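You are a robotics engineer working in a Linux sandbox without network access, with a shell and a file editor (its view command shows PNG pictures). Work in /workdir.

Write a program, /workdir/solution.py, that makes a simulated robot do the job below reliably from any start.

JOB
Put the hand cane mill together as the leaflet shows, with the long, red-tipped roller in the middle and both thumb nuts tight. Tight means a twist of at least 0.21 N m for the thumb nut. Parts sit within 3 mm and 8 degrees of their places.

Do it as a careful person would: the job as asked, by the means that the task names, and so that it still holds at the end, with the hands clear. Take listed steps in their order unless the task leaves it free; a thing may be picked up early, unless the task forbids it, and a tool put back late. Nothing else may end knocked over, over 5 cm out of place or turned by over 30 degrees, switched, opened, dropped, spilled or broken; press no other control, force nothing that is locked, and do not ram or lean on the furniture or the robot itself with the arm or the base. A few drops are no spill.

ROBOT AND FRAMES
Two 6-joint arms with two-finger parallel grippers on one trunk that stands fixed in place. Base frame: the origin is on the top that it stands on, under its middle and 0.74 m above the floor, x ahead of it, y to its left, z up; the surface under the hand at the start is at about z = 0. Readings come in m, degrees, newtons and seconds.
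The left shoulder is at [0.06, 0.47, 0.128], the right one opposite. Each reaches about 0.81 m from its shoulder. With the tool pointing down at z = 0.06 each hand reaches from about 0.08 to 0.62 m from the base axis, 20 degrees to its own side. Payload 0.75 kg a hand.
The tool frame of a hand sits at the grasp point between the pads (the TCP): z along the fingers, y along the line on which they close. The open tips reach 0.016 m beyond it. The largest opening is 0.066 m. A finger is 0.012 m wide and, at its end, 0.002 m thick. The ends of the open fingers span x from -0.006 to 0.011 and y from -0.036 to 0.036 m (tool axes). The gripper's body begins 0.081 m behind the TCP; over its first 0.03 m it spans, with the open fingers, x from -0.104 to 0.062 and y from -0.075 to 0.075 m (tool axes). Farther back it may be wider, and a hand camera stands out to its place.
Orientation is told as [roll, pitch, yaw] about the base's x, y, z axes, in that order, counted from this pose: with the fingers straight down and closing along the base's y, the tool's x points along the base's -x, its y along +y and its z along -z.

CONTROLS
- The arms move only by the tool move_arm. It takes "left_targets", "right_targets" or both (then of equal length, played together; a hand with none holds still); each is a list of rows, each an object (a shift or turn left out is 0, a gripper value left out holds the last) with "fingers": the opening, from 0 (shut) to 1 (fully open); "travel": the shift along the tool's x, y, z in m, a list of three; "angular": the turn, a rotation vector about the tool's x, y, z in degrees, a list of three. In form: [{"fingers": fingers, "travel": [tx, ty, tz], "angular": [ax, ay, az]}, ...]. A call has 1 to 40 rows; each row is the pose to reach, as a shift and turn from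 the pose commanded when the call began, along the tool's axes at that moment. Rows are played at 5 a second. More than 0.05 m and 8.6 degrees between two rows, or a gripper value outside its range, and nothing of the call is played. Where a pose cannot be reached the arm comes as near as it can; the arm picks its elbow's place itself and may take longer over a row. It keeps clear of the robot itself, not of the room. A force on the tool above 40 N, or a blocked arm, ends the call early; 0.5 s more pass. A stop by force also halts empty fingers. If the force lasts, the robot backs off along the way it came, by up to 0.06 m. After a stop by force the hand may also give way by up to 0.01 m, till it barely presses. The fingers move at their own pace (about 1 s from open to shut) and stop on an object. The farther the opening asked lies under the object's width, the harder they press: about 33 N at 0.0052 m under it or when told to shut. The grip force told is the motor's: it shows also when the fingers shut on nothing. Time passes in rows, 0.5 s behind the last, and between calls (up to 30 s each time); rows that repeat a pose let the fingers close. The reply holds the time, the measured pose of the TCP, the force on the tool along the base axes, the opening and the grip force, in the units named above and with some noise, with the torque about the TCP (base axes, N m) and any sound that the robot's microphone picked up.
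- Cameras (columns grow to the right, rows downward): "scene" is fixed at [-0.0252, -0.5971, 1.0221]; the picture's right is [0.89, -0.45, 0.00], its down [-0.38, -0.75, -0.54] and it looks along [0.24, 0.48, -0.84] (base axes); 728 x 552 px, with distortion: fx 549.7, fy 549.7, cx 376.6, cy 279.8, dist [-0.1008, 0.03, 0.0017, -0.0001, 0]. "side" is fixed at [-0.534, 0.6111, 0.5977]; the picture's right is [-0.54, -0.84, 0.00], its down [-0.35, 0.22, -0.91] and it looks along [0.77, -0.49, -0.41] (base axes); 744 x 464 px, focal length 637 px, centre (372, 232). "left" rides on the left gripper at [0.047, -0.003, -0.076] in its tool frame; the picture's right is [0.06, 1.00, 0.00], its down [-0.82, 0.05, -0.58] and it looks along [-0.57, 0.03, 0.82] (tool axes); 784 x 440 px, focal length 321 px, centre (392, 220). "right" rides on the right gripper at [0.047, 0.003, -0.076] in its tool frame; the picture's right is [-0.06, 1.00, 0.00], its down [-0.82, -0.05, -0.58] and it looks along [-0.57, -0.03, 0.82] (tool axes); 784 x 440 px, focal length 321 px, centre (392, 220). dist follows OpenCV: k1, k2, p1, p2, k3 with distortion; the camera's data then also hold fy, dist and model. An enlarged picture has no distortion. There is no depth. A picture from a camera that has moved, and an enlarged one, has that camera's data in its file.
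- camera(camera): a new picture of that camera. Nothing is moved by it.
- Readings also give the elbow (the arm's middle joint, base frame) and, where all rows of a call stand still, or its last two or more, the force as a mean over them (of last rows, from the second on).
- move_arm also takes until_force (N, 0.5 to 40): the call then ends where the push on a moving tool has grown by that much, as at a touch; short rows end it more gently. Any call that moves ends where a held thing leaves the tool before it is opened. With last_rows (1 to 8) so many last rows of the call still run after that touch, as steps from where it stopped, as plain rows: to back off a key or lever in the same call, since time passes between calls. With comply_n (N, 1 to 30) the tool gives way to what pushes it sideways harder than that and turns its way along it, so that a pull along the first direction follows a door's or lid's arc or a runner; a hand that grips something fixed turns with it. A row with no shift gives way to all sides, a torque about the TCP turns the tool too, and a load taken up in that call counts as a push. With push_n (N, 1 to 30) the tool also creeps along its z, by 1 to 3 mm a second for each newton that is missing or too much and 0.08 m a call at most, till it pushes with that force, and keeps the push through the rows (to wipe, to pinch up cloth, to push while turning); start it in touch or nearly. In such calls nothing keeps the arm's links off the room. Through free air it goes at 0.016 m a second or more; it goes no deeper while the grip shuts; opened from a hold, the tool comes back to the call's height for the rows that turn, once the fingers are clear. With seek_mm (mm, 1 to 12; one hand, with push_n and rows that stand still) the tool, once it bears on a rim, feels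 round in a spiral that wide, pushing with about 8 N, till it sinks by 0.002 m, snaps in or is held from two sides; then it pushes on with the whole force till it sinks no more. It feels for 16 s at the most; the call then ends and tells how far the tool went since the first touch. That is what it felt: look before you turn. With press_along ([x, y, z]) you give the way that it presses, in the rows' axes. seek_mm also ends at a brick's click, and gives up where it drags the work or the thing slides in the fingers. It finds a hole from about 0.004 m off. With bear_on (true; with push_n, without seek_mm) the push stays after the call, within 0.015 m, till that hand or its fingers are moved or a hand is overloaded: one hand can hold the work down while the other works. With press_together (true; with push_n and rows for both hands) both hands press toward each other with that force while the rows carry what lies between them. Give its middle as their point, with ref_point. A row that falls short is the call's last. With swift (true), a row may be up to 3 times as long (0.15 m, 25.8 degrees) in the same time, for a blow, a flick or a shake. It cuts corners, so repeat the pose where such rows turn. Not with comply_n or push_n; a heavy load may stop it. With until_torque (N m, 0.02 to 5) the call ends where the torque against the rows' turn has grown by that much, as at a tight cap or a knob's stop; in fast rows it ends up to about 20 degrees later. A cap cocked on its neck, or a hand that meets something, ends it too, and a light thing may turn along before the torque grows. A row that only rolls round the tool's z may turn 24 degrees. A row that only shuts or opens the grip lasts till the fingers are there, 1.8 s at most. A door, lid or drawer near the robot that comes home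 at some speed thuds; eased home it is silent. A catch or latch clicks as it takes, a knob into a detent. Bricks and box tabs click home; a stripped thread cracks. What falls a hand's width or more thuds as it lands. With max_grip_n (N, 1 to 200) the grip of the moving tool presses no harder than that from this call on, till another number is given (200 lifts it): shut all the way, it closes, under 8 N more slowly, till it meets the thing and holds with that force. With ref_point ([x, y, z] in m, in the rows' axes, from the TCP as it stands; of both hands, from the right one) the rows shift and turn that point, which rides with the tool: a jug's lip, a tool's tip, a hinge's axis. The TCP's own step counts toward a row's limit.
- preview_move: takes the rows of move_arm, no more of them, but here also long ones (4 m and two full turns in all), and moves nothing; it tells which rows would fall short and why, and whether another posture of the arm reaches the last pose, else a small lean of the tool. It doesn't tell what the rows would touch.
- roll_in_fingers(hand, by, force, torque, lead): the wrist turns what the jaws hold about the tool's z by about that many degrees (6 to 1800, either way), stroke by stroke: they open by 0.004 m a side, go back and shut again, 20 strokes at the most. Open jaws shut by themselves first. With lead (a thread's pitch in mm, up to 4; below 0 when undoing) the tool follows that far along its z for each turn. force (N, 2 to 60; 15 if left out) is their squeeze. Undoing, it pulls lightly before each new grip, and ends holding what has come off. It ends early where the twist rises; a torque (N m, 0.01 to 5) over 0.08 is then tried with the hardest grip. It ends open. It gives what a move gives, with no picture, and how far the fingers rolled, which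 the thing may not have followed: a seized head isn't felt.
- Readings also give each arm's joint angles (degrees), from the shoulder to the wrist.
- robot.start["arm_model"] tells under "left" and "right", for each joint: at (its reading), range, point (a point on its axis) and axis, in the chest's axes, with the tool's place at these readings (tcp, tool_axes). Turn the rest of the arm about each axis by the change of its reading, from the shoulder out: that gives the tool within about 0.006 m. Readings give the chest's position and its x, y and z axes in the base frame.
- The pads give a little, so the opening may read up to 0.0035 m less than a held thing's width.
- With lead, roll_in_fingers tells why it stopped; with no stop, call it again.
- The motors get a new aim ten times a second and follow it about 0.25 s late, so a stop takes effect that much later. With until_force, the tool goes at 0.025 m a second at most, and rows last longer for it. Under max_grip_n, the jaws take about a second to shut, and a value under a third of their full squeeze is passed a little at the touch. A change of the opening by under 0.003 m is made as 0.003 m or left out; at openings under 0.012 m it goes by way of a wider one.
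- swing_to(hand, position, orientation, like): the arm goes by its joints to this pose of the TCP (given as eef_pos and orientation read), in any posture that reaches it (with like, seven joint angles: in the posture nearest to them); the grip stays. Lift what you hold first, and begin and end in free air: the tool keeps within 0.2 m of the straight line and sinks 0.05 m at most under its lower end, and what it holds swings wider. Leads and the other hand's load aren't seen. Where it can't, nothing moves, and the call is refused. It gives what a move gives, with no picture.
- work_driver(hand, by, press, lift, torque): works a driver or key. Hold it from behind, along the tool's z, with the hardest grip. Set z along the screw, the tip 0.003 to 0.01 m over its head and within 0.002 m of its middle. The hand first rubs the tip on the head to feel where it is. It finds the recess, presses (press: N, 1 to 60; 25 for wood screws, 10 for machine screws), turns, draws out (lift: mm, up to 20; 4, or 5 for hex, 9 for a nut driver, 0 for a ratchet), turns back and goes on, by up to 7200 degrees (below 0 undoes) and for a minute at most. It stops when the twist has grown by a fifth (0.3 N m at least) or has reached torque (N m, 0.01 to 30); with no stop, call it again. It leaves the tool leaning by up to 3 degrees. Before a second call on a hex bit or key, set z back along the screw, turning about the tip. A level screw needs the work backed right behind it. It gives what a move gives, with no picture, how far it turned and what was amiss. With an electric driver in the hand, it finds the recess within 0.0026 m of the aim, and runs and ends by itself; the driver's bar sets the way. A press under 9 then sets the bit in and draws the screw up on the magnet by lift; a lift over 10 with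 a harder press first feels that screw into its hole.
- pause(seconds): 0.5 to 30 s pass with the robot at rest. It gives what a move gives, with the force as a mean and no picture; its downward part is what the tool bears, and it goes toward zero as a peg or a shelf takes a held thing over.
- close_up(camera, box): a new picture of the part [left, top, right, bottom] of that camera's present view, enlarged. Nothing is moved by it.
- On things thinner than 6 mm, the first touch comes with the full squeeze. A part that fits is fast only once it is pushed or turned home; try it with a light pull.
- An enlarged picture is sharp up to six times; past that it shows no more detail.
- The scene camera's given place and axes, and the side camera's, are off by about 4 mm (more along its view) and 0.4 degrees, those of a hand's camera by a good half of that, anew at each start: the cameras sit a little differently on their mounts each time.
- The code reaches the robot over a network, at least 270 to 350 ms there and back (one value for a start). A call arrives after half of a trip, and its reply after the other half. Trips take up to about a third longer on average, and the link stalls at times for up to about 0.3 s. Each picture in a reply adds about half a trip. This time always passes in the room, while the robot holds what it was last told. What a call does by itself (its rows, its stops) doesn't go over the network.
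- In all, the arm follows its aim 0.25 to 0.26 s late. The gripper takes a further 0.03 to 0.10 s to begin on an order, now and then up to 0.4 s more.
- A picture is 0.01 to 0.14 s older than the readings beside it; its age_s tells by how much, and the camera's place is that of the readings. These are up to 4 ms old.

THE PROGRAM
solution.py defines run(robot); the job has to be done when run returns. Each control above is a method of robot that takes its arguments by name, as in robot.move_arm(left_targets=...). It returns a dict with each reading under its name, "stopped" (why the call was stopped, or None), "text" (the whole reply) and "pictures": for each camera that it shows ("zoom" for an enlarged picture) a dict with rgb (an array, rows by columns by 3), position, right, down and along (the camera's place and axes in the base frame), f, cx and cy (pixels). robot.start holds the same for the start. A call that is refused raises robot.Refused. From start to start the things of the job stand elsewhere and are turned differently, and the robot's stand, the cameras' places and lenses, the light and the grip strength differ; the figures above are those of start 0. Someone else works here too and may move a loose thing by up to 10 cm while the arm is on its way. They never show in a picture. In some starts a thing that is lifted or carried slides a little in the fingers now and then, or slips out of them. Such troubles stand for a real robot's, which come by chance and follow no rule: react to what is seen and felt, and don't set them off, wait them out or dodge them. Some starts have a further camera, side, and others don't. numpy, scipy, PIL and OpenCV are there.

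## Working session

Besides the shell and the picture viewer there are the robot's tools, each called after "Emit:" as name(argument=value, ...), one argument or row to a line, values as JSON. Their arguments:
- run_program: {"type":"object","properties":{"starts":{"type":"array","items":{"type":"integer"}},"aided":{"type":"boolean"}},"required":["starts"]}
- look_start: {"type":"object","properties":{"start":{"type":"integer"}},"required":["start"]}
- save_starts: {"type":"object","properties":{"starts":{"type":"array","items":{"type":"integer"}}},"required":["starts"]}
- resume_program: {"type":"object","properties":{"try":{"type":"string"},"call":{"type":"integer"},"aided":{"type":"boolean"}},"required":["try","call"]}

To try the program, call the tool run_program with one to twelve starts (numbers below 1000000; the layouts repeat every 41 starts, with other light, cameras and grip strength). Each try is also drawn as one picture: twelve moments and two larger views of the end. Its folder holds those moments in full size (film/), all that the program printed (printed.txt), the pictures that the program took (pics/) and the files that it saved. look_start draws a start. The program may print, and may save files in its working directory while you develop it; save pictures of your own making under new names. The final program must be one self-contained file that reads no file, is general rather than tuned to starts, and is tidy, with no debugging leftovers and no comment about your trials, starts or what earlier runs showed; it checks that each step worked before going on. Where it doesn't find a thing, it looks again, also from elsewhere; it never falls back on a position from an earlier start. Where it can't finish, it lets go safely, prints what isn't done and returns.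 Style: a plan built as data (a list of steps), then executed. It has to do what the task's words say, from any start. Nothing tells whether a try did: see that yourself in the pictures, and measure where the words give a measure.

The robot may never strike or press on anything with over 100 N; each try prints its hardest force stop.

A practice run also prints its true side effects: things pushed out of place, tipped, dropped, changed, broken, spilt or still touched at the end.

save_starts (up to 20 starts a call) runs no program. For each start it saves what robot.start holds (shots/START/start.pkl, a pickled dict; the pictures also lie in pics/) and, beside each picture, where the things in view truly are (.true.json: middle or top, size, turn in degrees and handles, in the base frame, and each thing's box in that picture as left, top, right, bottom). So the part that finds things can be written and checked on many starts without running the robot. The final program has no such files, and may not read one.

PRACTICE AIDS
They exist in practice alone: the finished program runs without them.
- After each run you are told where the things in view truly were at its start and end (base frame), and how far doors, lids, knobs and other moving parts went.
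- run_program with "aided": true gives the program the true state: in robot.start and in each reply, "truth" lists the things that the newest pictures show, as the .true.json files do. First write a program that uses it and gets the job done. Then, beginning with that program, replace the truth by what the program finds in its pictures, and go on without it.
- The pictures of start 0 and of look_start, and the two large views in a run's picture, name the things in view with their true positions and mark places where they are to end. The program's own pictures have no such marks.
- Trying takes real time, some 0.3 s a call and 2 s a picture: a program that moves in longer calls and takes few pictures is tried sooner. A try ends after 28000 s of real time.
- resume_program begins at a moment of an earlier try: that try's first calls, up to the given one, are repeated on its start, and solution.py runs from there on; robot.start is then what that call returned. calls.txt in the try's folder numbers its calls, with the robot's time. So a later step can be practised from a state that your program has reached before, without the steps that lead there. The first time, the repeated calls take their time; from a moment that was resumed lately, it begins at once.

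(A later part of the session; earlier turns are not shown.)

```bash
cd /workdir && grep -n "move_arm" runs/029_start3/log.txt | sed -n 60,100p | cut -c1-230; python3 - <<'EOF'
import re
s=open('/workdir/runs/029_start3/calls.txt').read().split('\n')
print(len(s)); print('\n'.join(x[:200] for x in s[-14:]))
EOF
```

```text
131:299 move_arm t=804.8 r [ 296.4 -152.1  168.3] [ 1.5 -0.6 43.8] gap 30.1 grip 21.3 F [-1.5, -3.6, -4.8]  
132:300 move_arm t=806.5 r [ 297.4 -152.1  168.5] [ 1.8 -0.7 43.8] gap 30.1 grip 20.6 F [5.7, 6.8, 4.0]  
133:301 move_arm t=808.9 r [ 297.2 -152.6  156.2] [ 1.7 -0.6 43.7] gap 30.1 grip 21.0 F [-1.3, -1.9, -2.8]  
135:302 move_arm t=811.0 r [ 297.4 -151.8  152.4] [ 1.7 -0.6 43.7] gap 30.1 grip 21.2 F [0.4, 1.8, 4.7]  
137:303 move_arm t=812.6 r [ 297.9 -151.5  151.9] [ 1.7 -0.9 43.7] gap 48.1 grip 0.0 F [1.9, 2.4, 2.5]  
138:304 move_arm t=815.7 r [ 296.6 -152.2  207. ] [ 1.7 -1.  44. ] gap 48.1 grip 0.1 F [1.7, 0.3, -0.6]  
147:306 move_arm t=822.1 r [ 296.1 -152.9  209.4] [ -0.5  -1.8 126.3] gap 48.1 grip 0.0 F [0.5, 1.0, 0.5]  
148:307 move_arm t=827.8 r [ 296.  -152.4  212.7] [  -1.8    0.3 -151.4] gap 48.1 grip 0.1 F [1.0, 1.4, -0.6]  
149:308 move_arm t=830.0 r [ 296.6 -152.8  176.1] [  -1.6    0.  -151.4] gap 48.1 grip 0.0 F [-3.3, -5.3, -2.3]  
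150:309 move_arm t=831.5 r [ 296.5 -152.4  176.4] [  -1.5    0.1 -151.4] gap 44.1 grip 0.1 F [-2.5, -4.2, -3.2]  
151:310 move_arm t=834.5 r [ 297.  -151.7  145.9] [  -1.7    0.  -151.5] gap 44.1 grip 0.1 F [3.0, 2.8, 0.8]  
152:311 move_arm t=836.1 r [ 296.2 -152.7  146.1] [  -1.6    0.  -151.4] gap 44.1 grip 0.1 F [-2.9, -4.5, -4.0]  
153:312 move_arm t=841.6 r [ 296.5 -152.8  145.7] [  -0.9    1.1 -101.8] gap 31.4 grip 9.0 F [-1.2, 0.5, -1.0]  
154:313 move_arm t=845.8 r [ 296.4 -152.5  146. ] [  -1.5    0.  -154.6] gap 44.4 grip 0.1 F [-0.3, -1.1, -1.7]  
155:314 move_arm t=853.3 r [ 296.7 -152.7  145.3] [  -1.     1.2 -101. ] gap 31.1 grip 9.7 F [-1.4, -4.0, -3.0]  
156:315 move_arm t=857.5 r [ 296.9 -152.8  145.7] [  -1.6   -0.1 -154.4] gap 44.1 grip 0.1 F [-0.8, -0.6, -1.8]  
157:316 move_arm t=863.0 r [ 296.8 -152.6  145.1] [  -1.     1.1 -101.3] gap 30.5 grip 10.3 F [0.6, -0.6, -0.4]  
158:317 move_arm t=867.2 r [ 297.1 -152.7  145.5] [  -1.5    0.  -154.3] gap 44.4 grip 0.0 F [0.5, -0.9, -2.1]  
159:318 move_arm t=872.0 r [ 296.9 -150.8  145.3] [  -0.8    1.5 -101.1] gap 30.5 grip 9.5 F [3.3, 4.9, 0.1]  
160:319 move_arm t=876.3 r [ 296.9 -152.5  145.6] [  -1.5   -0.1 -154.2] gap 44.5 grip 0.0 F [1.0, 1.0, -1.0]  
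161:320 move_arm t=881.2 r [ 296.9 -152.3  145.1] [  -1.1    1.2 -101.7] gap 31.2 grip 10.0 F [1.3, 1.5, 0.3]  
162:321 move_arm t=885.5 r [ 296.8 -152.3  145.2] [  -1.6   -0.1 -154. ] gap 44.2 grip 0.1 F [3.1, 3.6, -0.3]  
163:322 move_arm t=892.7 r [ 296.6 -152.5  144.4] [  -0.9    1.1 -101.5] gap 31.4 grip 9.9 F [-1.3, -1.8, -2.2]  
164:323 move_arm t=897.0 r [ 296.5 -152.3  145.1] [  -1.5   -0.1 -153.9] gap 44.4 grip 0.0 F [-1.8, -0.6, -2.1]  
165:324 move_arm t=902.2 r [ 296.5 -152.6  144.7] [  -1.     1.1 -101. ] gap 30.6 grip 9.3 F [0.9, -1.3, 0.3]  
166:325 move_arm t=906.5 r [ 296.2 -152.3  145.3] [  -1.5   -0.2 -154.5] gap 43.6 grip 0.1 F [3.3, 4.3, 1.3]  
167:326 move_arm t=909.2 r [ 298.7 -152.8  145.6] [ -1.4  -0.5 173.1] gap 30.8 grip 9.7 F [-0.4, -0.8, 0.4] stopped in row 5 (right hand): the torque grew by the amount asked; the commanded pose is now the measured one ['stopped i
168:327 move_arm t=911.2 r [ 297.2 -152.1  145.3] [ -0.1  -1.6 114. ] gap 44.5 grip 0.0 F [-0.1, 0.1, -0.4]  
169:328 move_arm t=913.0 r [ 296.5 -152.4  145.3] [  0.1  -1.4 112.2] gap 30.2 grip 20.8 F [2.7, 0.2, 0.8]  
170:329 move_arm t=914.5 r [ 296.5 -152.4  145.3] [  0.1  -1.3 109.9] gap 30.2 grip 21.0 F [2.1, 1.6, 1.0]  
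171:330 move_arm t=915.9 r [ 296.6 -152.4  145.3] [  0.1  -1.3 107.9] gap 30.2 grip 20.7 F [1.8, 2.1, 2.0]  
173:331 move_arm t=917.4 r [ 296.  -152.   145.3] [  0.3  -1.5 106. ] gap 44.2 grip 0.0 F [0.0, 0.5, 0.4]  
174:332 move_arm t=920.4 r [ 295.7 -150.9  211.5] [ -0.4  -2.4 107.3] gap 44.2 grip 0.1 F [5.4, 6.9, 4.6]  
186:335 move_arm t=926.6 r [279.2 -51.3 206.4] [-15.7  -1.8 156.4] gap 44.2 grip 0.2 F [2.9, 6.8, 5.1]  
187:336 move_arm t=928.1 r [279.3 -51.3 206.2] [-15.7  -1.8 156.4] gap 66.0 grip 0.1 F [3.8, 8.7, 4.5]  
200:338 move_arm t=941.4 r [192.2  93.9 262.5] [-19.2 -19.2 137.3] gap 66.0 grip 0.1 F [-4.4, -17.1, -11.1]  
201:339 move_arm t=945.1 r [194.4  96.1  82.3] [  0.   -8.5 132.6] gap 66.0 grip 0.1 F [5.3, 17.2, 3.7]  
202:340 move_arm t=946.6 r [193.9  95.3  81.1] [  0.3  -8.5 132.6] gap 48.0 grip 0.1 F [4.4, 17.5, 3.3]  
207:343 move_arm t=951.2 r [179.3  47.6 204.1] [  0.3  -8.5 133. ] gap 48.0 grip 0.0 F [3.1, 10.6, 4.0]  
208:344 move_arm t=956.8 r [296.5 -30.6 205. ] [-13.4  -0.4  54.5] gap 48.0 grip 0.0 F [3.7, 8.9, 4.1]  
209:345 move_arm t=958.2 r [296.5 -30.6 205.1] [-13.4  -0.4  54.5] gap 66.0 grip 0.0 F [-2.7, -7.4, -5.6]  
487
474 1243.6 s move_arm
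475 1245.2 s move_arm
476 1246.9 s move_arm
477 1248.7 s move_arm
478 1251.0 s move_arm
479 1253.2 s move_arm
480 1255.0 s move_arm
481 1256.7 s move_arm
482 1258.3 s move_arm
483 1260.0 s move_arm
484 1261.6 s move_arm
485 1264.1 s move_arm
486 1266.1 s move_arm
```

```bash
cd /workdir && ls old/src_ctx3 && grep -n "def look" -A22 old/src_ctx3/5_world.py | head -70; cat runs/033_start3/printed.txt | cut -c1-120 | head -70
```

```text
1_frames.py
2_shapes.py
3_vision.py
4_arms.py
5_world.py
7_planning.py
8_job.py
81:    def look(self, camera, target=None, turns=(0,), picture=None):
82-        """Takes a picture, learns from the landmarks in it, and gives the match of the target."""
83-        picture = picture or camera.picture()
84-        view_rates, back = camera.view_rates(picture), inverse(camera.view(picture))
85-        slot = self.slots[camera]
86-        self.covariance[slot, slot] += np.diag((0.005 * camera.doubt) ** 2)
87-        sizes = {thing: Outline(picture, thing.kind.shape, back @ thing.pose, camera.blockers(), 40).length
88-                 for thing in self.things
89-                 if thing.in_hand is None and thing is not target and thing.kind not in (LEAFLET, BLOCK)}
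90-        for thing in sorted(sizes, key=lambda thing: (thing.kind is not BASE, -sizes[thing]))[:6]:
91-            if sizes[thing] > 80:
92-                self.observe(camera, picture, thing, view_rates)
93-        return target and self.observe(camera, picture, target, view_rates, turns)
94-
95:    def look_at_load(self, arm):
96-        """Measures how a held part sits in the fingers, which it may have slid in."""
97-        picture, part = arm.picture(), arm.load
98-        shape, tool = part.kind.shape, inverse(arm.mount)
99-        axes = np.kron(np.eye(2), tool[:3, :3])
100-
101-        def fit(pose):
102-            return match(picture, shape, pose, axes @ np.diag(IN_HAND ** 2) @ axes.T, arm.blockers()[:2])
103-
104-        found = fit(tool @ part.in_hand)
105-        if not found or found.support < max(part.kind.seen, 0.8 * part.clarity):
106-            far = min(48, shape.radius)
107-            x, z, angle = np.mgrid[-far:far:2, -12:far / 2:2, -45:46:2.5].reshape(3, -1)
108-            poses = tool @ shift(x, 0, z + 11) @ spin(Y, angle) @ shift(z=-11) @ part.in_hand
109-            for other in map(fit, leaders(shape, poses, rough_fits(picture, shape, poses, 1.5), 5, 6)):
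110-                if other and (not found or other.support > found.support + 0.08):
111-                    found = other
112-        if not found or found.support < part.kind.seen:
113-            return None
114-        part.in_hand, part.clarity = arm.mount @ found.pose, found.support
115-        self.look(arm, picture=picture)
116-        part.in_hand = arm.mount @ found.pose
117-        return found
middle bush
  picking with the right hand
TROUBLE the bronze bush is not where it was
middle bush
  picking with the left hand
    in hand [-0.75  1.24  0.28] 15.85645794984427
    in hand [-0.55  1.26  0.04] 15.743495420578796
    in hand [-0.54  1.27  0.16] 15.75945006926753
    hop 0 aim 54.5 reached 55.1
    hop 0 aim 44.1 reached 41.3
    hop 0 aim 30.3 reached 28.5
    hop 0 aim 17.5 reached 16.8
    hop 0 aim 5.8 reached 11.9
    hop 0 aim 0.9 reached 11.6
    hop 1 aim 4.6 reached 10.7
    hop 1 aim -0.3 reached 10.0
    hop 2 aim 3.0 reached 6.6
    hop 2 aim -4.0 reached 3.6
    hop 2 aim -4.0 reached 3.7
    confirm 0.71 [ 0.3  0.1 -0.3] 0.9
    pressed 2.9
    confirm 0.72 [ 0.5  0.1 -0.3] 1.0
[([300.0, -50.0, 118.0], 0, -58.0)]
left bush
  picking with the left hand
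    in hand [ 3.08  1.04 -0.13] 8.800370110263657
    in hand [ 3.09  1.03 -0.16] 8.787364159946748
    in hand [ 3.05  1.04 -0.22] 9.074459499390628
    hop 0 aim 33.5 reached 33.8
    hop 0 aim 22.8 reached 23.1
    hop 0 aim 12.1 reached 11.5
    hop 0 aim 0.5 reached 8.8
    hop 0 aim -2.2 reached 2.8
    hop 0 aim -4.0 reached 2.8
    confirm 0.68 [ 0.6  0.2 -0.5] 0.8
    pressed 2.7
    confirm 0.73 [ 0.5  0.1 -0.4] 0.6
[([300.0, -50.0, 118.0], 0, -58.0), ([300.0, 0.0, 118.0], 0, 45.0)]
right bush
  picking with the right hand
    in hand [-5.65 -3.36  0.22] 17.450694378824494
    in hand [-5.62 -3.31  0.27] 17.141577395553867
    in hand [-5.61 -3.31  0.31] 17.687219853430406
    hop 0 aim 33.5 reached 33.7
    hop 0 aim 22.7 reached 22.2
    hop 0 aim 11.2 reached 9.9
    hop 0 aim -1.1 reached 0.3
    confirm 0.72 [ 0.3  0.5 -0.7] 0.5
    pressed -0.9
    confirm 0.76 [ 0.3  0.4 -0.6] 1.0
[([300.0, -50.0, 118.0], 0, -58.0), ([300.0, -99.0, 118.0], 0, -164.0), ([301.0, 0.0, 118.0], 0, 45.0)]
middle gear
  picking with the right hand
    in hand [0.05 1.02 0.16] 0.3498676497740121
    in hand [0.05 1.03 0.16] 0.22233305892160615
    in hand [0.05 1.09 0.16] 0.18085990158485288
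    hop 0 aim 36.5 reached 37.2
    hop 0 aim 26.2 reached 22.7
    hop 0 aim 11.7 reached 8.4
    hop 0 aim -2.6 reached 0.7
    confirm 0.69 [ 0.4 -0.4  1.6] 0.3
    pressed -0.9
    confirm 0.65 [0.4 0.2 1.7] 0.2
[([300.0, -49.0, 138.0], 0, -14.0)]
left gear
  picking with the right hand
    in hand [ 0.32 -0.23 -0.59] 6.767115461978335
    in hand [ 0.34 -0.2  -0.58] 6.879646039177885
    in hand [ 0.24 -0.32 -0.51] 6.8923203917294416
    hop 0 aim 15.5 reached 13.6
```

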